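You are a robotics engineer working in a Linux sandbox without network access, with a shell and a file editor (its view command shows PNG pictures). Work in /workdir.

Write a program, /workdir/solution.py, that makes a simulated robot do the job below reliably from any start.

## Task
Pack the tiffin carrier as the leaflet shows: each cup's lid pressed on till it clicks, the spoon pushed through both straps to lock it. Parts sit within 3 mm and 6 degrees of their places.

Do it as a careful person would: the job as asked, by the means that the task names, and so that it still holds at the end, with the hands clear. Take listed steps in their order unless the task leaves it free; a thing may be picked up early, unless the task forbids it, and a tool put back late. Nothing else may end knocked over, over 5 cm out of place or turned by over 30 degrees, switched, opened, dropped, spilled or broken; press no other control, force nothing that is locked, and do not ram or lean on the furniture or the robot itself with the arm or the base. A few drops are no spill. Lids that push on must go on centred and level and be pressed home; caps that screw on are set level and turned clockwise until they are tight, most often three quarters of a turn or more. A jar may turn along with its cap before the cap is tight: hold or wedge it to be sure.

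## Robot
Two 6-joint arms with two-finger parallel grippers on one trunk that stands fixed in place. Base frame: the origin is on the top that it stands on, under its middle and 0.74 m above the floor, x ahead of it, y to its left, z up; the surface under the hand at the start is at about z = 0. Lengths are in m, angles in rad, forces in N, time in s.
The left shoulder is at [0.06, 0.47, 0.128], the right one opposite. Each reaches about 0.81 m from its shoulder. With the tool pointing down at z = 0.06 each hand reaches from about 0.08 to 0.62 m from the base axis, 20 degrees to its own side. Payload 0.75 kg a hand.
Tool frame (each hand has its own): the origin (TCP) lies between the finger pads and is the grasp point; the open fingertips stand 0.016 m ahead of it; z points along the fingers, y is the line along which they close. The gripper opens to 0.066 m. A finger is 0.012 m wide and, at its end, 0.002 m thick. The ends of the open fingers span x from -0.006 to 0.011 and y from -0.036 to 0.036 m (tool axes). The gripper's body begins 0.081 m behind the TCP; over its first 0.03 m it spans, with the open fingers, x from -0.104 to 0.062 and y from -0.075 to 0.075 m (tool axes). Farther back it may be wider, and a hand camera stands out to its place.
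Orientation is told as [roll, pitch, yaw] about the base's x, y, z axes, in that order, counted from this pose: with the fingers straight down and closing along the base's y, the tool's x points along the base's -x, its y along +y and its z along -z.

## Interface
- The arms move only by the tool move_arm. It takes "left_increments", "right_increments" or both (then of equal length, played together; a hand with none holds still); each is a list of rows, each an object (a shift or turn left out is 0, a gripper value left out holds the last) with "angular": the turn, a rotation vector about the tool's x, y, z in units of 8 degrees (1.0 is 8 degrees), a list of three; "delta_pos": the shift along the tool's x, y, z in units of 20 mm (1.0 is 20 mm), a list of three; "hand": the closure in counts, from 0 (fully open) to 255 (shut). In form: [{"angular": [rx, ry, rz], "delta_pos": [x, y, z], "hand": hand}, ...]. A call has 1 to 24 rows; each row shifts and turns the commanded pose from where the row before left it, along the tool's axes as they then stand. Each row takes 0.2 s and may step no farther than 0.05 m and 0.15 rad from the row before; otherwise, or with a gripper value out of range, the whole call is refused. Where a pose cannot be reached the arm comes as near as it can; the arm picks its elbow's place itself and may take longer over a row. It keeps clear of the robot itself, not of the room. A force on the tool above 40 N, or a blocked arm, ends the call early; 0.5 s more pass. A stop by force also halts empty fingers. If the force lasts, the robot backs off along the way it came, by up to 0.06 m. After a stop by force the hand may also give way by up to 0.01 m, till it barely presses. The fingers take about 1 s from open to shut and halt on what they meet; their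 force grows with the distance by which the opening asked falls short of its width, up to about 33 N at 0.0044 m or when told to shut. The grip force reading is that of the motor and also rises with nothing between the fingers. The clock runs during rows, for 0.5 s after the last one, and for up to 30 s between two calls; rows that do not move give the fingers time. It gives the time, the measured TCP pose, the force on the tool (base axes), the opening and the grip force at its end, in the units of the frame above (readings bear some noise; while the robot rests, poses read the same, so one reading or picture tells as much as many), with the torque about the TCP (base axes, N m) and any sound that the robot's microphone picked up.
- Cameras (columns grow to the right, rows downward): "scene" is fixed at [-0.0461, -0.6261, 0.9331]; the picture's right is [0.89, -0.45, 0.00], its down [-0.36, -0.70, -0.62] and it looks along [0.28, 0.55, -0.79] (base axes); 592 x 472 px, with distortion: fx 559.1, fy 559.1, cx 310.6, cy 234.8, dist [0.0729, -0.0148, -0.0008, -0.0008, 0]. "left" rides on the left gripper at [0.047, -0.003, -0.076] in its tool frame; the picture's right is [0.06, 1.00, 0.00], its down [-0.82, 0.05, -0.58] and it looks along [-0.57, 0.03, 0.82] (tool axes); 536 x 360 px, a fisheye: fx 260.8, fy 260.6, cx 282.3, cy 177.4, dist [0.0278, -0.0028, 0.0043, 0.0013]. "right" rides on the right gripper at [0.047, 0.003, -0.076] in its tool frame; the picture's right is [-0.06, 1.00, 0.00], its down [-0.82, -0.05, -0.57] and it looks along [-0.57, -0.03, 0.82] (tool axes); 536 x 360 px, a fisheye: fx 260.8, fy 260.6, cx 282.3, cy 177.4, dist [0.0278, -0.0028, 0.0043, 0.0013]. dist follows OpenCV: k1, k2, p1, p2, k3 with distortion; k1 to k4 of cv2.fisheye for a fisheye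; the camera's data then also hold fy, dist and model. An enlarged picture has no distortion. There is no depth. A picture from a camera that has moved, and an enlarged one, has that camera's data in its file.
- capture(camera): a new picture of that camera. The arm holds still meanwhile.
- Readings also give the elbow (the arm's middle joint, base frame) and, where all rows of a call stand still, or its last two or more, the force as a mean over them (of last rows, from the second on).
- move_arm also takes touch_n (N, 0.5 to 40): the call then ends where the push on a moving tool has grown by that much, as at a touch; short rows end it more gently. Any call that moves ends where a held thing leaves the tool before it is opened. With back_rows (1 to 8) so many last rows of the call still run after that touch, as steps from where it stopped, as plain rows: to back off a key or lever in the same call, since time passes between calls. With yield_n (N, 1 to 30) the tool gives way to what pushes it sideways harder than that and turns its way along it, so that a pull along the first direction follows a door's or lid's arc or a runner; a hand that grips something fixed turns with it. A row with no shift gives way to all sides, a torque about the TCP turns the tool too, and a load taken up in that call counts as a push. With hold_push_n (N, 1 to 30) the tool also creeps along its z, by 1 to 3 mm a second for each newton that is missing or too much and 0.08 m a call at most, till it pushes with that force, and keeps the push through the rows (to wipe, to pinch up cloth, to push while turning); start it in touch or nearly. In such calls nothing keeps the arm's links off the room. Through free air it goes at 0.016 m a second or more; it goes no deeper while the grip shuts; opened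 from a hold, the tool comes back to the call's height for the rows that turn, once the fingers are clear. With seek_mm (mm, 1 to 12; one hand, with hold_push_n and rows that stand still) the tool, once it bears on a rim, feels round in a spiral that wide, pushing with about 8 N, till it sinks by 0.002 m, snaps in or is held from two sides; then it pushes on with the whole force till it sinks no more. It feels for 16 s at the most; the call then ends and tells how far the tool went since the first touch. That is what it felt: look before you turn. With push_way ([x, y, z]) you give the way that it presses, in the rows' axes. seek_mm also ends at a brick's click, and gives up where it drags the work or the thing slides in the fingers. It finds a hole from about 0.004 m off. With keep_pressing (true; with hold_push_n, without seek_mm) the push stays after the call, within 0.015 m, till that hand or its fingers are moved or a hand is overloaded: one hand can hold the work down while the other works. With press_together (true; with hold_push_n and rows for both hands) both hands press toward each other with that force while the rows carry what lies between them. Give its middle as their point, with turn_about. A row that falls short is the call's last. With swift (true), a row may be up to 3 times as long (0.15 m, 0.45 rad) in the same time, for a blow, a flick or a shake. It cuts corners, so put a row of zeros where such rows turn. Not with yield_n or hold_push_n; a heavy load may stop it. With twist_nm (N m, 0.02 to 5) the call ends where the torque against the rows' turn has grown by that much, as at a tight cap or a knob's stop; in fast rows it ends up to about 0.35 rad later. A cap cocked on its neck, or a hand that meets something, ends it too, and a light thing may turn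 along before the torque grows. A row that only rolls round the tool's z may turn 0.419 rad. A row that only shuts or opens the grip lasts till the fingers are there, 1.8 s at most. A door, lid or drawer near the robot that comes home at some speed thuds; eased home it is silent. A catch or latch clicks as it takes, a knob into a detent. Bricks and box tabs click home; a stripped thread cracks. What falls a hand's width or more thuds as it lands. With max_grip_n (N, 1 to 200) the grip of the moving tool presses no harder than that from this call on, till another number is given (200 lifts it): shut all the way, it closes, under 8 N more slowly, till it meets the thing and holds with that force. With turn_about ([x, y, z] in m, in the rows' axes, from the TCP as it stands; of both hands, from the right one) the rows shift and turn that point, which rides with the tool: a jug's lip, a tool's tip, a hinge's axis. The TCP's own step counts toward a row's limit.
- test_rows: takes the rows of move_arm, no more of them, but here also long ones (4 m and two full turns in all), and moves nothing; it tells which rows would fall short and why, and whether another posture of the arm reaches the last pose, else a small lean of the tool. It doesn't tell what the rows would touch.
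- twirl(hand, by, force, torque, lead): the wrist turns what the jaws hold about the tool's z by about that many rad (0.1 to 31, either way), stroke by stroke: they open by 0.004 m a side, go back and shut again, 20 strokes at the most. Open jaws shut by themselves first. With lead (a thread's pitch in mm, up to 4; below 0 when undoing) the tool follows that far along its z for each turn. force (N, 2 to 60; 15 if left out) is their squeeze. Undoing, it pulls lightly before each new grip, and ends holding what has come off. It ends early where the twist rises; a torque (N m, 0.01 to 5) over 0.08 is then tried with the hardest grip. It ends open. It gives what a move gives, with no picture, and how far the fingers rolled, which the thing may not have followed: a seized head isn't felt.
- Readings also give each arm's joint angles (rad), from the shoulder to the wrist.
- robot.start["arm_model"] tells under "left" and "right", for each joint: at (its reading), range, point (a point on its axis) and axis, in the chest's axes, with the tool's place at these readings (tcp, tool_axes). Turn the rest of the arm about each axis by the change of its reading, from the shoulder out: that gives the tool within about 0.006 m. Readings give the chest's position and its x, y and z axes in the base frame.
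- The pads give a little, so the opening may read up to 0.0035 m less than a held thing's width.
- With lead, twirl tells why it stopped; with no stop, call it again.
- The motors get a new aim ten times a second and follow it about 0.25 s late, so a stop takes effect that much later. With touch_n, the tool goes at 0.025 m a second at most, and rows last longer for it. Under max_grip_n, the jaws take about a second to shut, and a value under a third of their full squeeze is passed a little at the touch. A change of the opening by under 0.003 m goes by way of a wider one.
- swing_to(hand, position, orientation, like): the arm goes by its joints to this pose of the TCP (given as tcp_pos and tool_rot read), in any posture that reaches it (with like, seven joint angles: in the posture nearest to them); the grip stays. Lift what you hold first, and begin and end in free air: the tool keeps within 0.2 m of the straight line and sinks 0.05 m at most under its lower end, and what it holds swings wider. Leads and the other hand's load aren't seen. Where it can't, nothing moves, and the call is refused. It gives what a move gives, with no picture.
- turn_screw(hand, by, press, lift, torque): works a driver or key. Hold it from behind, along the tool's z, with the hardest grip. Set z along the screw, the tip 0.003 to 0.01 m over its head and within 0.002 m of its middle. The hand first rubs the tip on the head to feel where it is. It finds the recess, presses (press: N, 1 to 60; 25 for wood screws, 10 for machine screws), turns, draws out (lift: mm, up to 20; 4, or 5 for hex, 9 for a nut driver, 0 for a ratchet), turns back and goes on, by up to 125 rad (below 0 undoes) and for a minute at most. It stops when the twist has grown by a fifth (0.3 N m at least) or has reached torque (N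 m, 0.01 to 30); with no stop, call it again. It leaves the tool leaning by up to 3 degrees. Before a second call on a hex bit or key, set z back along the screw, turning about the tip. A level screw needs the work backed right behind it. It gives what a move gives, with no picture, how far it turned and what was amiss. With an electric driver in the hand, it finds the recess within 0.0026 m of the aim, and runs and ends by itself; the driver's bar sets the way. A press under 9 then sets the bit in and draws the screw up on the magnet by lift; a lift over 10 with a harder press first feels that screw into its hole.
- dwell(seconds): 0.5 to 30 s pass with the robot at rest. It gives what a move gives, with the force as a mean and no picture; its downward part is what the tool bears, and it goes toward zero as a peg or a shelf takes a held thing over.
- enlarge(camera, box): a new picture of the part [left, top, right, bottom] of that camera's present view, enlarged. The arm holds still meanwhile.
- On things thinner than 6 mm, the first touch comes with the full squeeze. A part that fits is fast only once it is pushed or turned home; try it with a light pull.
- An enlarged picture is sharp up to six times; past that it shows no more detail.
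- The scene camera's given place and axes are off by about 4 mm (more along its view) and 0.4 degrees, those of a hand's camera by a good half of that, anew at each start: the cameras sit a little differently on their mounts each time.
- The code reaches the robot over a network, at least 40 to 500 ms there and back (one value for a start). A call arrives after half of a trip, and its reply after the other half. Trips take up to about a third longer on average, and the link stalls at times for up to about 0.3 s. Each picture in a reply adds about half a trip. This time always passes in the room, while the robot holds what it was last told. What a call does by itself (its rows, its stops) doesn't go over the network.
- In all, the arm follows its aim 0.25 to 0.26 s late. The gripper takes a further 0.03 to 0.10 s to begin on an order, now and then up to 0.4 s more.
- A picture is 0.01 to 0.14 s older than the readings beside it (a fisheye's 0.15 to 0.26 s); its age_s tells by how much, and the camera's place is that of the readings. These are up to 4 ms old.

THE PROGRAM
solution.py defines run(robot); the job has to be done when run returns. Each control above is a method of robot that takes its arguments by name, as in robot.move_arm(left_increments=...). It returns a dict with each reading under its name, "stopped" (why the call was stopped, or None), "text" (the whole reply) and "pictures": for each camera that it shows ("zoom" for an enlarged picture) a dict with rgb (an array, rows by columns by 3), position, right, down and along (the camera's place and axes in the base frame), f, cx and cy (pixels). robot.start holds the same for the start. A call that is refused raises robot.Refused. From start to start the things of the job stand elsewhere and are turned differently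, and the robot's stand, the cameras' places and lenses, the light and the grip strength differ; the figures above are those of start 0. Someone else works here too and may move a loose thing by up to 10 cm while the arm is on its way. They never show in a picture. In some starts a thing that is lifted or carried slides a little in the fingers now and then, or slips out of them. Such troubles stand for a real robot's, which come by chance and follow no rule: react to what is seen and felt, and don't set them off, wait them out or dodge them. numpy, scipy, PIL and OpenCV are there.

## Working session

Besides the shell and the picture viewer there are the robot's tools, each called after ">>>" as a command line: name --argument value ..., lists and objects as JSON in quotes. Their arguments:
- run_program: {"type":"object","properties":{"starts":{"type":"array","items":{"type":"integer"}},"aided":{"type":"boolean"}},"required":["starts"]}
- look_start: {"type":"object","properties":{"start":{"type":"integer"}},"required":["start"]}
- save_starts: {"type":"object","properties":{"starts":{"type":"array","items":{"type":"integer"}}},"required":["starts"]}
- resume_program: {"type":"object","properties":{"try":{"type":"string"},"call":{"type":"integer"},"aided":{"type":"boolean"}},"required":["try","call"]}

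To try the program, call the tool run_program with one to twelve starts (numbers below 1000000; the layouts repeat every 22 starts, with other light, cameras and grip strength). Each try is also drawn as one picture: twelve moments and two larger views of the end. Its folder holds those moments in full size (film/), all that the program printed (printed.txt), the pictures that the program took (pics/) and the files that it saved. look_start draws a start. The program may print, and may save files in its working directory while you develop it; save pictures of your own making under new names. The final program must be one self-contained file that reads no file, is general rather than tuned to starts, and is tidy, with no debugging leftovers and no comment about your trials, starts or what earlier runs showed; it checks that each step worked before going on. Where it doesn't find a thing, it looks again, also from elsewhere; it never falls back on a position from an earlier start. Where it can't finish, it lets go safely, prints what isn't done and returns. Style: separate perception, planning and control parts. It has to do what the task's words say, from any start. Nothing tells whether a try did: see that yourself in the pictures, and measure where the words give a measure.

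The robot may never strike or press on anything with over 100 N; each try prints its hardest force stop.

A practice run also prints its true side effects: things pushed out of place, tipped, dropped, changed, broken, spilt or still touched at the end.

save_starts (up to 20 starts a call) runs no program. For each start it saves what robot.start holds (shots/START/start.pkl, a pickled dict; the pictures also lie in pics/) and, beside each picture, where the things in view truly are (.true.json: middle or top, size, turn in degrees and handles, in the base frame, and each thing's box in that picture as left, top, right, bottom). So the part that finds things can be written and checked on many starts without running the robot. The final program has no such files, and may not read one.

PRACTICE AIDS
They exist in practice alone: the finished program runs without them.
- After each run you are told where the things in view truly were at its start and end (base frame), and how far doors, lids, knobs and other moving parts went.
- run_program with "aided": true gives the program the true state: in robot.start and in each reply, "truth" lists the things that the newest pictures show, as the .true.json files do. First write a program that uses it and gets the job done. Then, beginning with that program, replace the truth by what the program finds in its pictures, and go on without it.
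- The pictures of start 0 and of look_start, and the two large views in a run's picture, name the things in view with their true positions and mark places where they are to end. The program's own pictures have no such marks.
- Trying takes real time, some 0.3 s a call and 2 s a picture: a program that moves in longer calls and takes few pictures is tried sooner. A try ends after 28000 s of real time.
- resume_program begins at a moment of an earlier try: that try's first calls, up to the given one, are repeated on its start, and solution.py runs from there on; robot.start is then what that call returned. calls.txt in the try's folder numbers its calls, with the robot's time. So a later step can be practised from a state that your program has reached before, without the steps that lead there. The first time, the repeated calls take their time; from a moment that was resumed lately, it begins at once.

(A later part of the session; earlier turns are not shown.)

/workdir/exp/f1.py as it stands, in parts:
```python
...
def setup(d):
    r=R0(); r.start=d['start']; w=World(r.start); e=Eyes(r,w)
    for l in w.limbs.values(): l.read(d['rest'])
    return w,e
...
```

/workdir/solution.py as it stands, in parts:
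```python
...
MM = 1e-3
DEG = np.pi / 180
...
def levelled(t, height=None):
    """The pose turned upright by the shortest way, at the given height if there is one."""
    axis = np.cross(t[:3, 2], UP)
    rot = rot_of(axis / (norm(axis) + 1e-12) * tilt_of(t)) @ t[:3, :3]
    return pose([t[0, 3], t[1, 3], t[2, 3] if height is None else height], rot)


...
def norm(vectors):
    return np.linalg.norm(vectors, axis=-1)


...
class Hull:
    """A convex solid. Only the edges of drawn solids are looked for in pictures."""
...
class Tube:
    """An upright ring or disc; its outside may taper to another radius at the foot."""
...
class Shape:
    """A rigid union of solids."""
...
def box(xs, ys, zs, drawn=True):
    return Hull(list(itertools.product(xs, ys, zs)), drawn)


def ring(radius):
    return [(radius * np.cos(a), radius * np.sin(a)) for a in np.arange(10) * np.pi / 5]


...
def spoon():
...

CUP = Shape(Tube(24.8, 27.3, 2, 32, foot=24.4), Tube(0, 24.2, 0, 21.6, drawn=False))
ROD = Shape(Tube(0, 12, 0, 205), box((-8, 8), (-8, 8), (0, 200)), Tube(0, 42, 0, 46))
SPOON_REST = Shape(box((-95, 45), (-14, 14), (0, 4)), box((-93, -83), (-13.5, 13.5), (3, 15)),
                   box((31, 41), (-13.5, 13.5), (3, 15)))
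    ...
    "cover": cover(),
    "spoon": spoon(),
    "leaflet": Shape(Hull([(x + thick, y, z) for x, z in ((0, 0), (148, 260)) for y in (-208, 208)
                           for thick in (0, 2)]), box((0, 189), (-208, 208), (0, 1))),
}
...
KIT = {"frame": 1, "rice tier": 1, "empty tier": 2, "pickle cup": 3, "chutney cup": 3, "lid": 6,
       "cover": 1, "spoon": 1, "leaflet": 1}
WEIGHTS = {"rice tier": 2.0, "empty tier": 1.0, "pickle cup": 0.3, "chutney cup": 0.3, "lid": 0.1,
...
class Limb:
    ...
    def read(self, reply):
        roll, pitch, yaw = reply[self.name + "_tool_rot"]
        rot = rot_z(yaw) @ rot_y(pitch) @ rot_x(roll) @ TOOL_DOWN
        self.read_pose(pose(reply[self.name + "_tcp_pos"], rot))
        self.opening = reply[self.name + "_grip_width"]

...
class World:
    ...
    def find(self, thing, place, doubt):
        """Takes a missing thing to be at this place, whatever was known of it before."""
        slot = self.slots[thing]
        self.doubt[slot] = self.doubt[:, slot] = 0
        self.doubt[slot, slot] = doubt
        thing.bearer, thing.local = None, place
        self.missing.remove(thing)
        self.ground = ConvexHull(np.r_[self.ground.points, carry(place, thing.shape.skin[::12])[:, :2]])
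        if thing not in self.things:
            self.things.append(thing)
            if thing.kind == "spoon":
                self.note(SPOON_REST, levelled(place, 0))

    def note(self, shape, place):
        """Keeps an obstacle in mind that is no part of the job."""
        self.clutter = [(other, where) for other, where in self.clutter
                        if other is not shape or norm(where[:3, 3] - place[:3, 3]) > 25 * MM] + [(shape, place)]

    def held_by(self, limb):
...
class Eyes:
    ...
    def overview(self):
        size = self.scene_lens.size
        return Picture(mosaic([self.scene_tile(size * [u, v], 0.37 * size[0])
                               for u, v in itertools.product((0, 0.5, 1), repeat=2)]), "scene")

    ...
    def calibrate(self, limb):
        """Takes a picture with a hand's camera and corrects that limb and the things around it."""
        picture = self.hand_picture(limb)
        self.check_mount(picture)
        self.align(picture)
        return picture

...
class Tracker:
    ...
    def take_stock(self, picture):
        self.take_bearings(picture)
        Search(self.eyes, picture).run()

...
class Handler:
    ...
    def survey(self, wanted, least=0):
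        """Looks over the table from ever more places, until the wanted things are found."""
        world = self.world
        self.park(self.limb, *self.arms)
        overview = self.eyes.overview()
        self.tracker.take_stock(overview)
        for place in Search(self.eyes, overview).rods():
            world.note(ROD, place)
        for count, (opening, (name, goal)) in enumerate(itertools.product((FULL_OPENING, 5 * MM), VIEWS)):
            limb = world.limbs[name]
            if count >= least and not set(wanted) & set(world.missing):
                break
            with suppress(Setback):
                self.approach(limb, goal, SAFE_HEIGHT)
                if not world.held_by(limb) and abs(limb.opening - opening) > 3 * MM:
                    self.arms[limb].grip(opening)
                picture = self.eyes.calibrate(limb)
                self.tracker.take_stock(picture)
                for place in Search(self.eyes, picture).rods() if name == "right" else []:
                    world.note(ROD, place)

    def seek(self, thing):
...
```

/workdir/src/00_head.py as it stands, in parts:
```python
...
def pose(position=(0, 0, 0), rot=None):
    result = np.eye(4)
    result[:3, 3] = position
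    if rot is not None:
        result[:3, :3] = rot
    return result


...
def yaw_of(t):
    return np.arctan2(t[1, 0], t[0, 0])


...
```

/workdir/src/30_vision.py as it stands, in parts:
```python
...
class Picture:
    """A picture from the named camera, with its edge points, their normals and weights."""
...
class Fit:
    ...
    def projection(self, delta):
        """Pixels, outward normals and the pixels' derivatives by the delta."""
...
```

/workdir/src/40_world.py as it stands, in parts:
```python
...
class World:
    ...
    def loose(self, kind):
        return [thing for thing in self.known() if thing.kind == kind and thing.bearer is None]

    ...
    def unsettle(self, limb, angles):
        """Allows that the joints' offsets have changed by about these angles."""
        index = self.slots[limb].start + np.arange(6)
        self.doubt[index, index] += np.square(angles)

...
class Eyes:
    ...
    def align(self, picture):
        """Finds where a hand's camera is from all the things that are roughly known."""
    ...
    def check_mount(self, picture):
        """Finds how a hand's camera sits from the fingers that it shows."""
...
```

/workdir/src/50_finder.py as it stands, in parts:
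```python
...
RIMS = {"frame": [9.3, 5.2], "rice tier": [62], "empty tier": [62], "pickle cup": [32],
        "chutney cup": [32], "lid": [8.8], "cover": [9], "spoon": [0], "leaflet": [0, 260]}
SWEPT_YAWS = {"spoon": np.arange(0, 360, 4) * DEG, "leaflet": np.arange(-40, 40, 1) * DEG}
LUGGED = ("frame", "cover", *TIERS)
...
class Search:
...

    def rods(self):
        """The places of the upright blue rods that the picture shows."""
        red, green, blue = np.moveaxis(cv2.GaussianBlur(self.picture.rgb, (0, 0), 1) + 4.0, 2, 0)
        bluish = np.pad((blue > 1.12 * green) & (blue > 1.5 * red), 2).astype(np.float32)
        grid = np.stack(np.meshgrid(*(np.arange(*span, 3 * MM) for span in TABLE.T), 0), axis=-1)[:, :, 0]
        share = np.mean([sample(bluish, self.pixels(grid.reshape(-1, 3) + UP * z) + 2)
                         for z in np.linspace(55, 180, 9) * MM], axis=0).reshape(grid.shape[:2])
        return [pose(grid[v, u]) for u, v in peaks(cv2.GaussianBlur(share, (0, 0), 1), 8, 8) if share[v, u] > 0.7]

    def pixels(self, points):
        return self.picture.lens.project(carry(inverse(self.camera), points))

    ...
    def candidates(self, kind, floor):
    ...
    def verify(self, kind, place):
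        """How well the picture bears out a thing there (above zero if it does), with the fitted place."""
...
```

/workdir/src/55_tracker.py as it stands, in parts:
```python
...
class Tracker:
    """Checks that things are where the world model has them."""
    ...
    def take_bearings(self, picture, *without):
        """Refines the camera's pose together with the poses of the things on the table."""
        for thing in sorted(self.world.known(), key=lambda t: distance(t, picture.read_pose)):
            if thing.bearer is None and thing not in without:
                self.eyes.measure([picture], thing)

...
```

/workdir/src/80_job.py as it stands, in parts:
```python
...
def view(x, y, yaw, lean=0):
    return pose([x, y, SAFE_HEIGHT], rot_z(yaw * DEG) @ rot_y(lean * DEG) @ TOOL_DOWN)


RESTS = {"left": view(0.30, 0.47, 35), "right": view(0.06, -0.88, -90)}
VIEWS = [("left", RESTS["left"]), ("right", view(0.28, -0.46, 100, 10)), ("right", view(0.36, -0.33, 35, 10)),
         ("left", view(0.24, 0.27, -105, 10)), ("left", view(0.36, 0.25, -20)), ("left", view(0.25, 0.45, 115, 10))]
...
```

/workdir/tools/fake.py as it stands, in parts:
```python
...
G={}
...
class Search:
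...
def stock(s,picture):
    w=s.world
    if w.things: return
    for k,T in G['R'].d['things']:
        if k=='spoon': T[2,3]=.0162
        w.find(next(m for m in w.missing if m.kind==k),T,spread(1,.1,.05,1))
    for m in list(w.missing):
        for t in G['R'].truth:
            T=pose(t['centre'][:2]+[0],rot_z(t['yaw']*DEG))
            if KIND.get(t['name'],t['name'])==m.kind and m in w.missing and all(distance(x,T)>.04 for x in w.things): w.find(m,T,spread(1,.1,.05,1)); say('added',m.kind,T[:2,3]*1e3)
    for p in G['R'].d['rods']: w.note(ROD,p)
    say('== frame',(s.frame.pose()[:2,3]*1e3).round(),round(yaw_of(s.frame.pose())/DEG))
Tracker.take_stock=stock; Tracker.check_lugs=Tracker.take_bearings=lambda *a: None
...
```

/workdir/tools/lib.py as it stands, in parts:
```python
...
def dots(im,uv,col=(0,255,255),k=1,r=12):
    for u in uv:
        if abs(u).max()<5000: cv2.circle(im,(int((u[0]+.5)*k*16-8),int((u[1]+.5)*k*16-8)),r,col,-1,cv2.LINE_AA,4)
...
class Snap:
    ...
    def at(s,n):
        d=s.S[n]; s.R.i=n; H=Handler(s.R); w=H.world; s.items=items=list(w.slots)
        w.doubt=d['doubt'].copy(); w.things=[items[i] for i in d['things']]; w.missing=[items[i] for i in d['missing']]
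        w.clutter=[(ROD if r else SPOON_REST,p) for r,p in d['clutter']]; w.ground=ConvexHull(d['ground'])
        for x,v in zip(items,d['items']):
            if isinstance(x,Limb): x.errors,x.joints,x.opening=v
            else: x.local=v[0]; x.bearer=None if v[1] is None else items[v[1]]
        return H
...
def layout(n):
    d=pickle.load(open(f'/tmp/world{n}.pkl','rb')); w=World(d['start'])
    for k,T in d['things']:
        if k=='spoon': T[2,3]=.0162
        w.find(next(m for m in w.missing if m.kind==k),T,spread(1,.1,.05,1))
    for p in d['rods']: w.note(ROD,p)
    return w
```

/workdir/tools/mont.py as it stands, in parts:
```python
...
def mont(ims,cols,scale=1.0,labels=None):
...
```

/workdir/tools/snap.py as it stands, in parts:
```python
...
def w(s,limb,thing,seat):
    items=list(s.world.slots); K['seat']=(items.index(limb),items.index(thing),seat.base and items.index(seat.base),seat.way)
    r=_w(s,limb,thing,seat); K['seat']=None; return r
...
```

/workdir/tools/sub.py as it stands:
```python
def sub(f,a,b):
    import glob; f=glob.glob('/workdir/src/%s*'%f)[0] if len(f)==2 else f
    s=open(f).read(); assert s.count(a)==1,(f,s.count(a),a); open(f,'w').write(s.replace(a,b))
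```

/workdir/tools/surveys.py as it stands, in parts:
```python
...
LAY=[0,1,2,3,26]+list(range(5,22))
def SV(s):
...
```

```bash
cd /workdir && cat tools/worlds.py tools/surveys.py; cat src/30_vision.py; ls src tools; cat tools/build.sh
```

```text
# caches what the survey finds on each layout, for the kinematic stand-in
exec(open('/workdir/exp/f1.py').read().split("def one")[0])
def one(s):
    d=SV(s); w,e=setup(d); T=Tracker(e); pic=Picture(d['mosaic'],'scene'); T.take_stock(pic)
    r0=Search(e,pic).rods(); r1=[]
    for p in r0: w.note(ROD,p)
    for k in (0,4,5,3,2):
        rep,name,data=d['views'][k]
        for l in w.limbs.values(): l.read(rep); w.unsettle(l,np.full(6,.002))
        pic=Picture(data,name); e.check_mount(pic); e.align(pic); T.take_stock(pic)
        if name=='right':
            r1.append(sorted((p[:2,3]*1e3).round().astype(int).tolist()[::-1] for p in Search(e,pic).rods()))
            for p in Search(e,pic).rods(): w.note(ROD,p)
    pickle.dump(dict(start=d['start'],things=[(t.kind,t.pose()) for t in w.things],rods=[p for sh,p in w.clutter if sh is ROD]),open(f'/tmp/world{s}.pkl','wb'))
    print(s,[t.kind for t in w.missing],'z %.1f'%(w.loose('spoon')[0].pose()[2,3]*1e3),str([sorted((p[:2,3]*1e3).round().astype(int).tolist()[::-1] for p in r0)]+r1).replace(' ',''),flush=True)
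if __name__=='__main__': Pool(2).map(one,[int(a) for a in sys.argv[1:]] or LAY,1)
# cache of the survey pictures: SV(s) -> dict(start, truth, mosaic, rest(reply), views=[(reply, name, picture)])
exec(open('/workdir/tools/lib.py').read())
exec(open('/workdir/tools/replay.py').read())
LAY=[0,1,2,3,26]+list(range(5,22))
def SV(s):
    f=f'/tmp/sv{s}.pkl'
    if os.path.exists(f): return pickle.load(open(f,'rb'))
    run=glob.glob(f'/workdir/runs/01[12]_start{s}')[0].split('/')[-1]
    start,log=loadlog(run); out=dict(start=start,views=[]); tiles=[]; last=start; truth=[]
    for name,kw,d in log:
        if 'left_tcp_pos' in d: last={k:v for k,v in d.items() if k!='pictures'}
        if name=='enlarge': tiles.append(withrgb(d['pictures']['zoom'])); out['rest']=last
        if name=='capture' and kw['camera']!='scene': out['views'].append((last,kw['camera'],withrgb(d['pictures'][kw['camera']])))
        for t in d.get('truth') or []:
            if not any(t['name']==u['name'] and norm(np.subtract(t['centre'],u['centre']))<0.01 for u in truth): truth.append(t)
    out['mosaic']=mosaic(tiles); out['truth']=truth
    pickle.dump(out,open(f,'wb')); return out
# ======================================================================================
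# Perception: pictures and their edges
# ======================================================================================

def camera_pose(data):
    u, _, v = np.linalg.svd(np.array([data["right"], data["down"], data["along"]], float).T)
    return pose(data["position"], u @ v)


class Lens:
    """Maps between camera axes and pixels."""

    def __init__(self, data):
        self.focal = np.array([data["f"], data.get("fy", data["f"])])
        self.centre = np.array([data["cx"], data["cy"]]) - 0.5
        self.size = np.array(data["rgb"].shape[1::-1])
        self.model = data.get("model")
        self.dist = np.array(data.get("dist", np.zeros(5)), float)

    def project(self, points):
        k = self.dist
        if self.model == "fisheye":
            radius = norm(points[..., :2]) + 1e-12
            angle = np.arctan2(radius, points[..., 2])
            a2 = np.minimum(angle ** 2, 2.5)
            gain = angle * (1 + a2 * (k[0] + a2 * (k[1] + a2 * (k[2] + a2 * k[3])))) / radius
            return points[..., :2] * gain[..., None] * self.focal + self.centre
        flat = points[..., :2] / np.maximum(points[..., 2:], 1e-3)
        if self.model:
            r2 = np.minimum((flat ** 2).sum(axis=-1, keepdims=True), 1.0)
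            skew = k[[3, 2]]
            gain = 1 + r2 * (k[0] + r2 * (k[1] + r2 * k[4])) + 2 * (flat @ skew)[..., None]
            flat = flat * gain + r2 * skew
        return flat * self.focal + self.centre

    def rays(self, pixels):
        flat = ((np.asarray(pixels, float) - self.centre) / self.focal)[:, None]
        if self.model:
            undistort = cv2.fisheye.undistortPoints if self.model == "fisheye" else cv2.undistortPoints
            flat = undistort(flat, np.eye(3), self.dist)
        return np.c_[flat[:, 0], np.ones(len(flat))]

    def shows(self, pixels, border=4):
        inside = ((pixels > border) & (pixels < self.size - 1 - border)).all(axis=-1)
        if self.model == "fisheye":
            inside &= norm((pixels - self.centre) / self.focal) < 1.08
        return inside


def sample(image, pixels):
    """Bilinear values of an image at a list of pixels."""
    pixels = np.clip(pixels, 0, np.array(image.shape[1::-1]) - 1.001)
    (u, v), (a, b) = pixels.astype(int).T, (pixels % 1).T
    return ((image[v, u].T * (1 - a) + image[v, u + 1].T * a) * (1 - b)
            + (image[v + 1, u].T * (1 - a) + image[v + 1, u + 1].T * a) * b).T


class Picture:
    """A picture from the named camera, with its edge points, their normals and weights."""

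    def __init__(self, data, camera):
        self.camera, self.rgb = camera, data["rgb"]
        self.lens, self.read_pose = Lens(data), camera_pose(data)
        smooth = cv2.GaussianBlur(self.rgb.astype(np.float32), (0, 0), 0.9)
        gx, gy = cv2.Scharr(smooth, -1, 1, 0) / 32, cv2.Scharr(smooth, -1, 0, 1) / 32
        xx, xy, yy = ((a * b).sum(axis=2) for a, b in ((gx, gx), (gx, gy), (gy, gy)))
        slope = np.sqrt((xx + yy + np.hypot(xx - yy, 2 * xy)) / 2)
        grain = max(0.3, np.percentile(slope[slope > 0][::7], 35))
        rows, columns = np.nonzero(slope > 2 * grain)
        angles = np.arctan2(2 * xy[rows, columns], (xx - yy)[rows, columns]) / 2
        spots, normals = np.c_[columns, rows], np.c_[np.cos(angles), np.sin(angles)]
        here = slope[rows, columns]
        far_back, back, ahead, far_ahead = (sample(slope, spots + normals * d) for d in (-3, -1, 1, 3))
        weights = np.minimum(1, (here - np.minimum(far_back, far_ahead)) / (4 * grain))
        keep = (here > back) & (here >= ahead) & (weights > 0.35)
        offsets = (ahead - back)[keep] / (2 * (2 * here - ahead - back)[keep])
        self.normals, self.weights = normals[keep], weights[keep]
        self.spots = spots[keep] + self.normals * offsets[:, None]
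        self.tree = cKDTree(self.spots)


def mosaic(tiles):
    """One picture made of enlarged parts of the same view."""
    focal = min(tile["f"] for tile in tiles)
    lenses = [Lens(tile) for tile in tiles]
    low = np.min([-lens.centre / lens.focal for lens in lenses], axis=0) * focal
    high = np.max([(lens.size - lens.centre) / lens.focal for lens in lenses], axis=0) * focal
    size = tuple((high - low).astype(int).tolist())
    total, weight = 0, 1e-6
    for tile, lens in zip(tiles, lenses):
        scale = focal / tile["f"]
        warp = np.c_[np.eye(2) * scale, -low - lens.centre * scale]
        ramps = [np.clip(np.minimum(np.arange(n), np.arange(n)[::-1]) - 2, 0, 30) for n in lens.size]
        share = cv2.warpAffine(np.outer(ramps[1], ramps[0]).astype(np.float32), warp, size)[..., None]
        total = total + share * cv2.warpAffine(tile["rgb"], warp, size, flags=cv2.INTER_CUBIC)
        weight = weight + share
    return {**tiles[0], "rgb": (total / weight).round().astype(np.uint8),
            "f": focal, "cx": 0.5 - low[0], "cy": 0.5 - low[1]}


class EdgeMap:
    """A grid that tells how well an edge of each direction is borne out at each place."""

    BINS = 12

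    def __init__(self, spots, normals, weights, low, high, cell):
        self.low, self.cell = low, cell
        self.size = np.maximum(2, ((high - low) / cell).astype(int) + 2)
        inside = np.flatnonzero(((spots > low) & (spots < high)).all(axis=1))
        inside = inside[np.argsort(weights[inside])]
        u, v = ((spots[inside] - low) / cell + 0.5).astype(int).T
        grid = np.zeros((self.BINS, self.size[1], self.size[0]), np.float32)
        grid[self.bin_of(normals[inside]), v, u] = weights[inside]
        self.grid = np.maximum(grid, 0.7 * np.maximum(np.roll(grid, 1, 0), np.roll(grid, -1, 0)))
        for layer in self.grid:
            layer[:] = np.minimum(1, 2.1 * cv2.GaussianBlur(layer, (0, 0), 0.9))
            layer -= 0.7 * cv2.blur(layer, (13, 13))
            layer[[0, -1]] = layer[:, [0, -1]] = 0

    def bin_of(self, normals):
        turns = np.arctan2(normals[..., 1], normals[..., 0]) / np.pi
        return np.rint(turns * self.BINS).astype(int) % self.BINS

    def support(self, spots, normals):
        cells = np.clip(((spots - self.low) / self.cell + 0.5).astype(np.int32), 0, self.size - 1)
        return self.grid[self.bin_of(normals), cells[..., 1], cells[..., 0]]

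    def sweep(self, offsets, normals):
        """The mean support of a flat template, for its origin in every cell."""
        total = np.zeros(self.grid.shape[1:], np.float32)
        height, width = total.shape
        for (u, v), k in zip(np.rint(offsets / self.cell).astype(int), self.bin_of(normals)):
            if abs(u) < width and abs(v) < height:
                total[max(0, -v):height - max(0, v), max(0, -u):width - max(0, u)] += \
                    self.grid[k, max(0, v):height + min(0, v), max(0, u):width + min(0, u)]
        return total / len(offsets)


# ======================================================================================
# Perception: fitting outlines
# ======================================================================================

def placed(samples, place):
    samples = samples @ place[:3, :3].T
    samples[:, 0] += place[:3, 3]
    return samples


def unscreened(samples, picture, camera, screens):
    """The samples that the picture shows past the screens: shapes with their poses and margins."""
    samples = samples[picture.lens.shows(picture.lens.project(carry(inverse(camera), samples[:, 0])))]
    for screen, where, margin in screens:
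        if len(samples):
            back = inverse(where)
            samples = samples[~screen.hides(carry(back, camera[:3, 3]), carry(back, samples[:, 0]), margin)]
    return samples


def visible_outline(shape, place, picture, camera, screens):
    """The edge samples of a placed shape that the picture shows, and their share of its outline."""
    eye = carry(inverse(place), camera[:3, 3])
    pixel = max(norm(eye - shape.centre), 0.05) / picture.lens.focal[0]
    samples = shape.outline(eye, np.clip(4 * pixel, 2 * MM, 5 * MM), pixel < 0.65 * MM)
    shown = unscreened(placed(samples, place), picture, camera, screens)
    return shown, len(shown) / max(1, len(samples))


class Fit:
    """Finds the delta, about an origin, that lays edge samples onto a picture's edges.

    `quality` is the share of samples that met an edge. `rows @ delta = values` is what
    the picture says, scaled to unit noise; only so many samples count as independent.
    """

    INDEPENDENT = 20

    def __init__(self, picture, camera, samples, origin, doubt):
        self.picture, self.view = picture, inverse(camera)
        self.samples, self.origin = samples, origin
        self.doubt = doubt + spread(0.05, 0.05, 0.02, 0.02)
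        self.pixel = np.median(norm(samples[:, 0] - camera[:3, 3])) / picture.lens.focal[0]
        self.tolerance = np.hypot(0.6, 0.25 * MM / self.pixel)
        self.delta = np.zeros(6)
        self.search()
        self.refine()

    def projection(self, delta):
        """Pixels, outward normals and the pixels' derivatives by the delta."""
        def project(points):
            return self.picture.lens.project(carry(self.view, points))
        rot = rot_of(delta[3:])
        arms = (self.samples[:, 0] - self.origin) @ rot.T
        points = self.origin + delta[:3] + arms
        pixels = project(points)
        by_shift = np.stack([project(points + e * 1e-6) - pixels for e in np.eye(3)], axis=2) / 1e-6
        tangents = np.einsum("nij,nj->ni", by_shift, self.samples[:, 1] @ rot.T)
        outward = np.einsum("nij,nj->ni", by_shift, self.samples[:, 2:].sum(axis=1) @ rot.T)
        normals = unit(tangents[:, ::-1] * [1, -1])
        normals *= np.where((normals * outward).sum(axis=1) < 0, -1, 1)[:, None]
        return pixels, normals, np.concatenate([by_shift, np.cross(arms[:, None], by_shift)], axis=2)

    def search(self):
        """Tries deltas drawn from the doubt, narrowing down on ever finer edge maps."""
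        random = np.random.default_rng(0)
        root = np.linalg.cholesky(self.doubt)
        some = random.permutation(len(self.samples))[:220]
        pixels, normals, slopes = (a[some] for a in self.projection(self.delta))
        across = np.einsum("ni,nij->nj", normals, slopes) @ root
        powers, axes = np.linalg.eigh(across.T @ across / len(across))
        reach = np.sqrt(np.maximum(powers, 1e-9))
        if reach[-1] < 0.7 * self.tolerance:
            return
        root = root @ axes
        low = np.maximum(pixels.min(axis=0) - 6 * reach[-1] - 12, -12)
        high = np.minimum(pixels.max(axis=0) + 6 * reach[-1] + 12, self.picture.lens.size + 12)
        finest = 1.5 * self.tolerance
        cell, best = max(finest, reach[-1] / 4), np.zeros(6)
        trials = np.r_[[best], 1.4 * random.normal(size=(1500, 6))]
        for _ in range(8):
            edges = EdgeMap(self.picture.spots, self.picture.normals, self.picture.weights, low, high, cell)
            for width in (1.0, 0.5):
                moved = pixels + ((trials - best) @ (slopes @ root).reshape(-1, 6).T).reshape(len(trials), -1, 2)
                scores = edges.support(moved, normals).mean(axis=1) - 0.004 * (trials ** 2).sum(axis=1)
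                elite = trials[np.argsort(-scores)[:24]]
                steps = random.normal(size=(480, 6)) * np.minimum(0.6, width * cell / reach)
                trials = np.r_[elite, np.repeat(elite, 20, axis=0) + steps]
            best = trials[0]
            self.delta = root @ best
            if cell <= finest:
                break
            cell = max(finest, cell / 1.7)
            pixels, normals, slopes = (a[some] for a in self.projection(self.delta))

    def offsets(self, pixels, normals, window):
        """The distance along each normal to the nearest edge of like direction, or inf."""
        picture = self.picture
        gaps, found = picture.tree.query(pixels, k=8, distance_upper_bound=window + 0.7)
        found = np.minimum(found, len(picture.spots) - 1)
        alike = abs(np.einsum("nkj,nj->nk", picture.normals[found], normals)) > 0.92
        costs = np.where(alike, gaps + 2 * self.tolerance * (1 - picture.weights[found]), np.inf)
        chosen = found[np.arange(len(found)), costs.argmin(axis=1)]
        along = ((picture.spots[chosen] - pixels) * normals).sum(axis=1)
        return np.where(np.isfinite(costs.min(axis=1)), along, np.inf), picture.weights[chosen]

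    def refine(self):
        """Robust least squares, with the outline's apparent swelling as a seventh unknown."""
        prior = np.zeros((7, 7))
        prior[:6, :6] = np.linalg.inv(self.doubt)
        prior[6, 6] = (0.5 * self.tolerance) ** -2
        state = np.r_[self.delta, 0]
        for window in np.array([4, 3, 3, 2.5, 2.5]) * self.tolerance:
            pixels, normals, slopes = self.projection(state[:6])
            offsets, strengths = self.offsets(pixels + normals * state[6], normals, window)
            met = np.isfinite(offsets)
            design = np.c_[np.einsum("ni,nij->nj", normals, slopes), np.ones(len(met))][met]
            weights = strengths[met] / (self.tolerance ** 2 + offsets[met] ** 2) / (1 + met.sum() / self.INDEPENDENT)
            information = design.T @ (design * weights[:, None])
            pull = design.T @ (weights * offsets[met]) + information @ state
            state = np.linalg.solve(information + prior, pull)
        self.delta = state[:6]
        self.hits = (abs(offsets) < 1.6 * self.tolerance) * np.minimum(1, 1.5 * strengths)
        self.quality = self.hits.mean()
        coupling = information[:6, 6] / (information[6, 6] + prior[6, 6])
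        powers, axes = np.linalg.eigh(information[:6, :6] - np.outer(coupling, information[6, :6]))
        roots = np.sqrt(np.maximum(powers, 1e-3))
        self.rows = axes.T * roots[:, None]
        self.values = axes.T @ (pull[:6] - coupling * pull[6]) / roots


src:
00_head.py
10_shapes.py
20_robot.py
30_vision.py
40_world.py
50_finder.py
55_tracker.py
60_planning.py
70_control.py
80_job.py

tools:
build.sh
dev.py
fake.py
fsum.sh
lib.py
mont.py
replay.py
snap.py
sub.py
surveys.py
worlds.py
#!/bin/bash
# build.sh final | build.sh [experiment.py]
cd /workdir
if [ "$1" = final ]; then cat src/*.py > solution.py; else cat src/*.py tools/dev.py ${1:-exp/full.py} > solution.py; fi
python3 -m py_compile solution.py && wc -l solution.py
```

```bash
cd /workdir && export OMP_NUM_THREADS=1 OPENBLAS_NUM_THREADS=1 && cp -r src /tmp/src_015 && python3 - <<'EOF'
exec(open('tools/sub.py').read())
sub('10','''CUP = Shape(Tube(24.8''','''def rack():
    """It holds four upright rods that belong to another job."""
    rods = [Hull([(u, y + v, z) for u, v in ring(6) for z in (35, 190)] + [(0, y, 204)]) for y in (-53, 0, 53, 106)]
    return Shape(box((-26, 26), (-132.5, 132.5), (0, 39)), box((-4, 4), (-110, -102), (0, 85), False), *rods)


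CUP = Shape(Tube(24.8''')
sub('10','''ROD = Shape(Tube(0, 12, 0, 205), box((-8, 8), (-8, 8), (0, 200)), Tube(0, 42, 0, 46))
''','')
sub('10','''    "spoon": spoon(),
''','''    "spoon": spoon(),
    "rack": rack(),
''')
sub('10','"leaflet": 1}','"leaflet": 1, "rack": 1}')
sub('50','"leaflet": [0, 260]}','"leaflet": [0, 260], "rack": [39]}')
sub('50','''"leaflet": np.arange(-40, 40, 1) * DEG}''','''"leaflet": np.arange(-40, 40, 1) * DEG,
              "rack": np.arange(-40, 40, 1.5) * DEG}''')
s=open('src/50_finder.py').read(); a=s.index('    def rods(self)'); b=s.index('    def pixels(self'); open('src/50_finder.py','w').write(s[:a]+s[b:])
sub('80','''        overview = self.eyes.overview()
        self.tracker.take_stock(overview)
        for place in Search(self.eyes, overview).rods():
            world.note(ROD, place)
''','''        self.tracker.take_stock(self.eyes.overview())
''')
sub('80','''                picture = self.eyes.calibrate(limb)
                self.tracker.take_stock(picture)
                for place in Search(self.eyes, picture).rods() if name == "right" else []:
                    world.note(ROD, place)
''','''                self.tracker.take_stock(self.eyes.calibrate(limb))
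''')
sub('40','''                self.note(SPOON_REST, levelled(place, 0))

    def note(self, shape, place):
        """Keeps an obstacle in mind that is no part of the job."""
        self.clutter = [(other, where) for other, where in self.clutter
                        if other is not shape or norm(where[:3, 3] - place[:3, 3]) > 25 * MM] + [(shape, place)]
''','''                self.clutter.append((SPOON_REST, levelled(place, 0)))
''')
sub('/workdir/tools/lib.py',"    for p in d['rods']: w.note(ROD,p)\n","")
sub('/workdir/tools/lib.py',"[(ROD if r else SPOON_REST,p) for r,p in d['clutter']]","[(SPOON_REST,p) for r,p in d['clutter'] if not r]")
sub('/workdir/tools/fake.py',"    for p in G['R'].d['rods']: w.note(ROD,p)\n","")
EOF
grep -n "ROD\b" tools/*.py src/*.py; cat exp/f1.py | head -20; cat tools/dev.py; grep -n VIEWS -A4 runs/011_start0/solution.py | head -30
```

```text
tools/snap.py:10:    return dict(doubt=w.doubt.astype(np.float64),things=[ix(t) for t in w.things],missing=[ix(t) for t in w.missing],clutter=[(s is ROD,p) for s,p in w.clutter],ground=w.ground.points[w.ground.vertices],
tools/worlds.py:6:    for p in r0: w.note(ROD,p)
tools/worlds.py:13:            for p in Search(e,pic).rods(): w.note(ROD,p)
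tools/worlds.py:14:    pickle.dump(dict(start=d['start'],things=[(t.kind,t.pose()) for t in w.things],rods=[p for sh,p in w.clutter if sh is ROD]),open(f'/tmp/world{s}.pkl','wb'))
exec(open('/workdir/tools/surveys.py').read())
from multiprocessing import Pool
cv2.setNumThreads(1)
class R0: pass
def setup(d):
    r=R0(); r.start=d['start']; w=World(r.start); e=Eyes(r,w)
    for l in w.limbs.values(): l.read(d['rest'])
    return w,e
def label(d,kind,place):
    best=(999,0)
    for t in d['truth']:
        k,T=truth_pose(t)
        if k==kind:
            per=360 if k=='spoon' else 180
            best=min(best,(norm(T[:2,3]-place[:2,3])*1e3,((yaw_of(place)-yaw_of(T))/DEG+per/2)%per-per/2))
    return best
def one(s):
    d=SV(s); w,e=setup(d); pic=Picture(d['mosaic'],'scene'); S=Search(e,pic); out=[]; tt=[0,0,0]
    for kind in KIT:
        t0=time.time(); c=S.candidates(kind,0); tt[0]+=time.time()-t0
# ---------------- development wrapper (never part of the final file) ----------------
import pickle, time, traceback
np.set_printoptions(precision=1, suppress=True, linewidth=200)
KIND={'tiffin frame':'frame','tiffin cover':'cover','locking spoon':'spoon','cup lid':'lid'}
class DEV: log=[]; lines=[]; truth=[]; t=0; npic=0; hook=None; fit=None; qs=[]; marks=[]
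def say(*a):
    DEV.lines.append('%3d %5.0f '%(len(DEV.log),DEV.t)+' '.join(str(x) for x in a))
class Rec:
    def __init__(s,r):
        s.r=r; s.start=r.start; s.Refused=r.Refused; DEV.truth=r.start.get('truth',[])
    def __getattr__(s,name):
        def f(**kw):
            r=getattr(s.r,name)(**kw)
            d={k:v for k,v in r.items() if k!='pictures'}
            d['pictures']={c:{k:v for k,v in p.items() if k!='rgb'} for c,p in r.get('pictures',{}).items()}
            DEV.log.append((name,kw,d)); DEV.t=r.get('time',DEV.t); DEV.truth=r.get('truth') or DEV.truth
            extra=[l for l in r['text'].split('\n') if not l.startswith(('time','left_','right_','chest','left joints','right joints','taken'))]
            if (extra and name!='enlarge') or r['stopped']: say('  !!',name,r['stopped'],extra)
            return r
        return f
MID={'frame':101.7,'rice tier':31,'empty tier':31,'pickle cup':16,'chutney cup':16,'lid':10,'cover':25,'spoon':-2.6}
def terr(thing):
    if thing.kind not in MID or not DEV.truth: return ''
    T=thing.pose(); c=carry(T,UP*MID[thing.kind]*MM)
    ts=[t for t in DEV.truth if KIND.get(t['name'],t['name'])==thing.kind]
    if not ts: return ''
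    t=min(ts,key=lambda t:norm(t['centre']-c))
    e=(c-t['centre'])*1e3
    if norm(e)>60: return 'err far'
    y='' if thing.kind in ROUND else ' yaw %.1f'%((yaw_of(T)/DEG-t['yaw']+90)%180-90)
    return 'err %s%s tilt %.1f/%s'%(e,y,tilt_of(T)/DEG,t['tilt'])
def wrap(cls,name,after=None,before=None):
    f=getattr(cls,name)
    def g(s,*a,**k):
        b=before(s,*a,**k) if before else None
        r=f(s,*a,**k)
        if after: after(s,r,b,*a,**k)
        return r
    setattr(cls,name,g)
def _match(s,r,b,picture,anchor,samples,*a):
    DEV.qs.append(picture.camera[0]+str(round(r.quality*100)))
    if not isinstance(anchor,Thing):
        say('   fit',picture.camera,'mount' if anchor else 'align','n',len(samples),'q %.2f'%r.quality,'sur %.0f'%s.world.surprise(*s.reading(r,anchor)),r.delta*1e3)
        if DEV.hook: DEV.hook(picture,anchor,r)
wrap(Eyes,'match',_match)
def _bf(s,r,b,picture,thing,slacks):
    if r:
        DEV.fits.append((r.fit,s.world.surprise(*s.reading(r.fit,thing)) if slacks else 0))
        if DEV.hook: DEV.hook(picture,thing,r.fit)
wrap(Eyes,'best_fit',_bf)
def _m0(s,pictures,thing,*a): DEV.fits=[]; DEV.qs=[]; return thing.pose()
def _m1(s,r,b,pictures,thing,*slacks):
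    d=difference(thing.pose(),b)
    if DEV.fits and slacks: say('   see',thing.kind,r,'n',*[len(f.samples) for f,_ in DEV.fits],'q','/'.join(DEV.qs),'sur',*[round(x) for _,x in DEV.fits],d[:3]*1e3,d[3:]/DEG,terr(thing))
wrap(Eyes,'measure',_m1,_m0)
wrap(Arm,'follow',lambda s,r,b,legs,*a,**k: say('  mv',s.limb.name[0],(s.limb.pose()[:3,3]*1e3).round().astype(int),'miss',difference(s.limb.pose(),s.limb.pose(legs[-1][-1]))[:3]*1e3,'dq',(s.limb.joints-legs[-1][-1])*1e3,'F',s.reply[s.limb.name+'_force']))
wrap(Arm,'press',lambda s,r,b,goal,push,*a,**k: say('  press',push,'off',difference(s.limb.pose(),goal)*1e3,'F',s.reply[s.limb.name+'_force']))
wrap(Arm,'grip',lambda s,r,b,o,*a,**k: say('  grip %.1f -> %.1f'%(o*1e3,s.limb.opening*1e3),s.reply[s.limb.name+'_grasp_force']))
def desc(thing,tr):
    T=thing.pose()@tr.turn@tr.grasp.tool
    return '%s at %s by %s cost %.1f/%.1f w %.0f lean %.0f%s'%(thing.kind,(thing.pose()[:2,3]*1e3).round(),tr.limb.name,tr.cost,tr.grasp.cost,tr.grasp.width*1e3,np.arcsin(T[2,0])/DEG,'' if tr.seat.base else ' RELAY %s'%(tr.seat.pose()[:2,3]*1e3).round())
wrap(Planner,'transfer',lambda s,r,b,thing,seat: say('== plan',desc(thing,r),'cpu %.0f'%(time.process_time()-b)),lambda *a: time.process_time())
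def _w(s,r,b,limb,thing,seat):
    d=difference(inverse(seat.pose())@thing.pose()@seat.nearest_turn(thing),pose())
    tip=' tip %s'%(carry(inverse(s.frame.pose())@thing.pose(),[-.119,0,0])*1e3) if thing.kind=='spoon' else ''
    say('  AT',thing.kind,r,d[:3]*1e3,d[3:]/DEG,tip)
wrap(Tracker,'watch',_w)
_init=Setback.__init__
def _sb(s,*a): _init(s,*a); say('** SETBACK',*a)
Setback.__init__=_sb
def truth_things(w):
    for t in DEV.truth:
        k=KIND.get(t['name'],t['name'])
        thing=next((m for m in w.missing if m.kind==k),None)
        if thing: w.find(thing,pose(t['centre'][:2]+[0.0162 if k=='spoon' else 0],rot_z(t['yaw']*DEG)),spread(1,0.1,0.05,1))
def dev_run(robot,body):
    t0=time.process_time(); R=Rec(robot)
    try: body(R)
    except Exception: say(traceback.format_exc()); print(traceback.format_exc()[-200:])
    say('cpu %.0f'%(time.process_time()-t0))
    if type(robot).__name__ not in ('Fake','Replay'):
        pickle.dump((robot.start,DEV.log),open('log.pkl','wb')); open('dev.txt','w').write('\n'.join(DEV.lines)+'\n')
```

```bash
cd /workdir && export OMP_NUM_THREADS=1 OPENBLAS_NUM_THREADS=1 && sed -i 's/clutter=\[(s is ROD,p) for s,p in w.clutter\]/clutter=[(s is not SPOON_REST,p) for s,p in w.clutter]/' tools/snap.py && cat > tools/worlds.py <<'EOF'
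# caches what the survey finds on each layout, for the kinematic stand-in
exec(open('/workdir/exp/f1.py').read().split("def one")[0])
_v=Search.verify; SC=[]
def v(s,kind,place):
    r=_v(s,kind,place)
    if kind=='rack': SC.append(r.score)
    return r
Search.verify=v
def one(s):
    d=SV(s); w,e=setup(d); T=Tracker(e); pic=Picture(d['mosaic'],'scene'); SC.clear(); T.take_stock(pic); out=[]
    def st():
        r=w.loose('rack'); out.append((('%.2f:'%max(SC) if SC else '')+('%d,%d,%.0f'%(*r[0].pose()[:2,3]*1e3,yaw_of(r[0].pose())/DEG) if r else '-'))+' m%d'%len(w.missing)); SC.clear()
    st()
    for k in (0,4,5,3,2):
        rep,name,data=d['views'][k]
        for l in w.limbs.values(): l.read(rep); w.unsettle(l,np.full(6,.002))
        pic=Picture(data,name); e.check_mount(pic); e.align(pic); T.take_stock(pic)
        if k in (4,5): st()
    pickle.dump(dict(start=d['start'],things=[(t.kind,t.pose()) for t in w.things]),open(f'/tmp/world{s}.pkl','wb'))
    print(s,[t.kind for t in w.missing],'z %.1f'%(w.loose('spoon')[0].pose()[2,3]*1e3),out,flush=True)
if __name__=='__main__': Pool(2).map(one,[int(a) for a in sys.argv[1:]] or LAY,1)
EOF
time python3 tools/worlds.py
```

```text
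1 ['rack'] z 13.3 ['-0.39:- m1', '-0.45:- m1', '-0.39:- m1']
0 ['rack'] z 12.7 ['-0.29:- m1', '-0.02:- m1', '-0.36:- m1']
2 [] z 16.2 ['-0.40:- m1', '0.11:216,-471,1 m0', '216,-471,1 m0']
3 ['empty tier'] z 14.3 ['-0.36:- m4', '0.35:214,-318,-0 m2', '216,-320,-0 m2']
26 [] z 15.4 ['0.05:228,-369,2 m0', '226,-368,2 m0', '226,-368,2 m0']
5 [] z 14.7 ['-0.31:- m1', '0.12:209,-478,-0 m0', '209,-478,-0 m0']
6 [] z 13.8 ['-0.34:- m1', '0.04:210,-472,-0 m0', '210,-472,-0 m0']
8 [] z 14.1 ['-0.27:- m1', '0.27:219,-317,0 m0', '220,-318,0 m0']
7 ['rack'] z 13.4 ['-0.53:- m2', '-0.01:- m2', '-0.34:- m2']
10 [] z 13.8 ['-0.26:- m1', '0.12:207,-475,-0 m0', '207,-474,-0 m0']
9 ['cover'] z 12.6 ['-0.33:- m2', '0.03:220,-369,2 m1', '221,-370,2 m1']
12 [] z 14.5 ['-0.63:- m1', '0.24:213,-270,-0 m0', '214,-271,-0 m0']
11 ['empty tier'] z 14.4 ['-0.27:- m2', '0.27:217,-317,0 m1', '217,-317,0 m1']
13 ['rack'] z 11.4 ['-0.29:- m1', '-0.38:- m1', '-0.31:- m1']
14 [] z 14.7 ['-0.32:- m2', '0.21:219,-373,-0 m1', '217,-372,-0 m1']
15 [] z 13.2 ['-0.30:- m1', '0.18:217,-369,-0 m0', '217,-371,0 m0']
16 [] z 15.8 ['-0.41:- m2', '0.32:216,-321,-0 m1', '216,-322,-0 m1']
17 ['rack'] z 16.8 ['-0.23:- m1', '-0.48:- m1', '-0.35:- m1']
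18 ['rack'] z 14.4 ['-0.34:- m1', '-0.07:- m1', '-0.44:- m1']
19 ['rack'] z 13.7 ['-0.29:- m1', '-0.02:- m1', '-0.45:- m1']
20 ['rack'] z 16.5 ['-0.32:- m1', '-0.19:- m1', '-0.57:- m1']
21 [] z 12.7 ['0.20:217,-267,-1 m0', '218,-267,-0 m0', '218,-266,-0 m0']
real	2m26.627s
user	4m47.875s
sys	0m1.347s
```

```bash
cd /workdir && export OMP_NUM_THREADS=1 OPENBLAS_NUM_THREADS=1 && cat > exp/p6.py <<'EOF'
exec(open('/workdir/exp/f1.py').read().split("def one")[0])
def one(s):
    d=SV(s); w,e=setup(d); T=Tracker(e); pic=Picture(d['mosaic'],'scene'); T.take_stock(pic); ims=[]
    def draw(pic,k):
        S=Search(e,pic); im=bgr(pic.rgb,k,1.4)
        b=max((S.verify('rack',p) for p in S.candidates('rack',0)),key=lambda x:x.score)
        if b.fit:
            px=b.fit.projection(b.fit.delta)[0]; dots(im,px[b.fit.hits>0],(0,255,255),k,8); dots(im,px[b.fit.hits==0],(255,0,255),k,8)
        return im
    a=draw(pic,430/pic.rgb.shape[0])[-250:,-200:]
    for k in (0,4):
        rep,name,data=d['views'][k]
        for l in w.limbs.values(): l.read(rep); w.unsettle(l,np.full(6,.002))
        pic=Picture(data,name); e.check_mount(pic); e.align(pic); T.take_bearings(pic)
    return np.hstack([np.pad(a,((0,38),(0,0),(0,0))),draw(pic,.8)[:,120:380]])
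L=[0,1,7,13,17,18,19,20,3]
cv2.imwrite('/tmp/a.png',mont(Pool(2).map(one,L,1),3,1,[str(x) for x in L]))
EOF
python3 exp/p6.py
```

```text
(no output)
```

View /tmp/a.png

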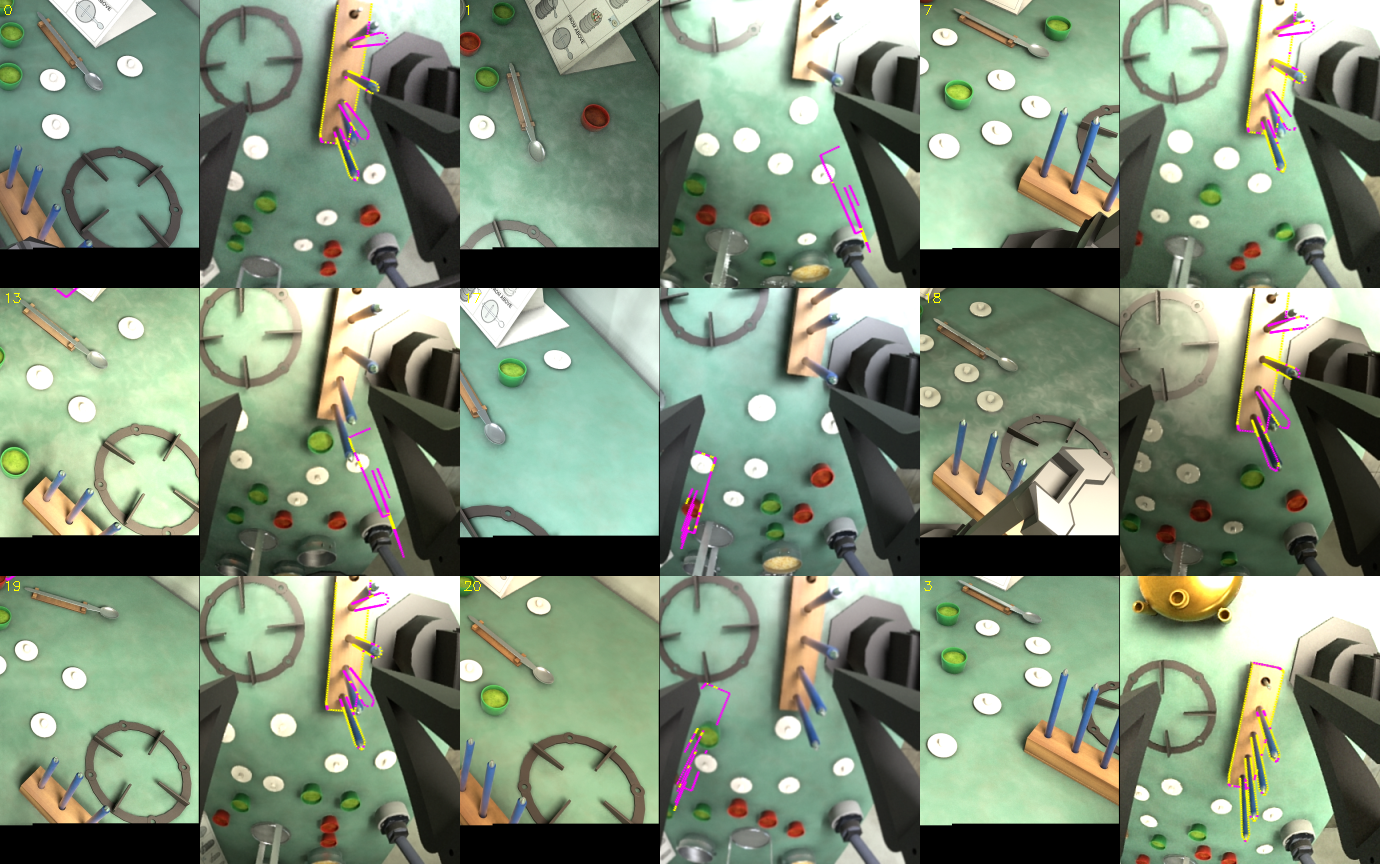

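```bash
cd /workdir && export OMP_NUM_THREADS=1 OPENBLAS_NUM_THREADS=1 && python3 - <<'EOF'
exec(open('tools/sub.py').read())
sub('50','"rack": [39]}','"rack": [39, 190]}')
sub('80','''("right", view(0.28, -0.46, 100, 10)), ("right", view(0.36, -0.33, 35, 10)),''','''("right", view(0.36, -0.33, 35, 10)), ("right", view(0.28, -0.42, 0, 15)),''')
EOF
python3 tools/worlds.py 0 7 13 18 19 20 1 17 26 11; grep -n "spoon" runs/013_start17/dev.txt | head -40 | cut -c1-170
```

```text
0 [] z 13.6 ['0.16:214,-473,-1 m0', '214,-473,-1 m0', '214,-473,-1 m0']
7 ['rack'] z 13.4 ['-0.27:- m2', '-0.03:- m2', '-0.40:- m2']
13 [] z 11.5 ['-0.32:- m1', '0.03:206,-472,-0 m0', '206,-472,-0 m0']
18 ['rack'] z 14.4 ['-0.16:- m1', '-0.06:- m1', '-0.29:- m1']
19 ['rack'] z 13.7 ['-0.31:- m1', '-0.00:- m1', '-0.37:- m1']
20 ['rack'] z 16.5 ['-0.35:- m1', '-0.06:- m1', '-0.39:- m1']
1 ['rack'] z 13.3 ['-0.26:- m1', '-0.22:- m1', '-0.33:- m1']
17 ['rack'] z 16.8 ['-0.31:- m1', '-0.17:- m1', '-0.35:- m1']
26 [] z 15.4 ['0.05:228,-369,2 m0', '226,-368,2 m0', '226,-368,2 m0']
11 ['empty tier'] z 9.3 ['0.11:224,-320,-0 m1', '220,-320,-0 m1', '220,-320,0 m1']
15: 19    35    see right spoon True n 25 q 84 sur 1 [0.3 0.5 0.4] [-0.1 -0.1  0.1] err [-1.2  1.3  0.4] yaw 0.3 tilt 0.0/0
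58: 51    79    see scene spoon True n 160 q 94 sur 1 [-0.3 -0.5  0.6] [ 0.   0.  -0.1] err [-2.   0.6  1.5] yaw 0.3 tilt 0.0/0
84: 57    94    see right spoon True n 22 q 86 sur 1 [0.3 0.3 0.4] [-0.  -0.1  0.1] err [-1.8  1.   1.3] yaw 0.3 tilt 0.0/0
101: 59    98    see right spoon True n 101 q 78 sur 1 [0.4 0.3 0.2] [-0.  -0.1  0. ] err [-1.6  1.1  1.2] yaw 0.3 tilt 0.0/0
156: 73   130    see right spoon True n 39 q 89 sur 2 [ 0.1 -0.2  0.1] [-0. -0. -0.] err [-1.5  1.8  1. ] yaw 0.4 tilt 0.0/0
165: 75   134    see right spoon True n 22 q 68 sur 1 [ 0.2  0.4 -0.2] [ 0.  -0.   0.1] err [-1.5  2.   0.9] yaw 0.4 tilt 0.0/0
```

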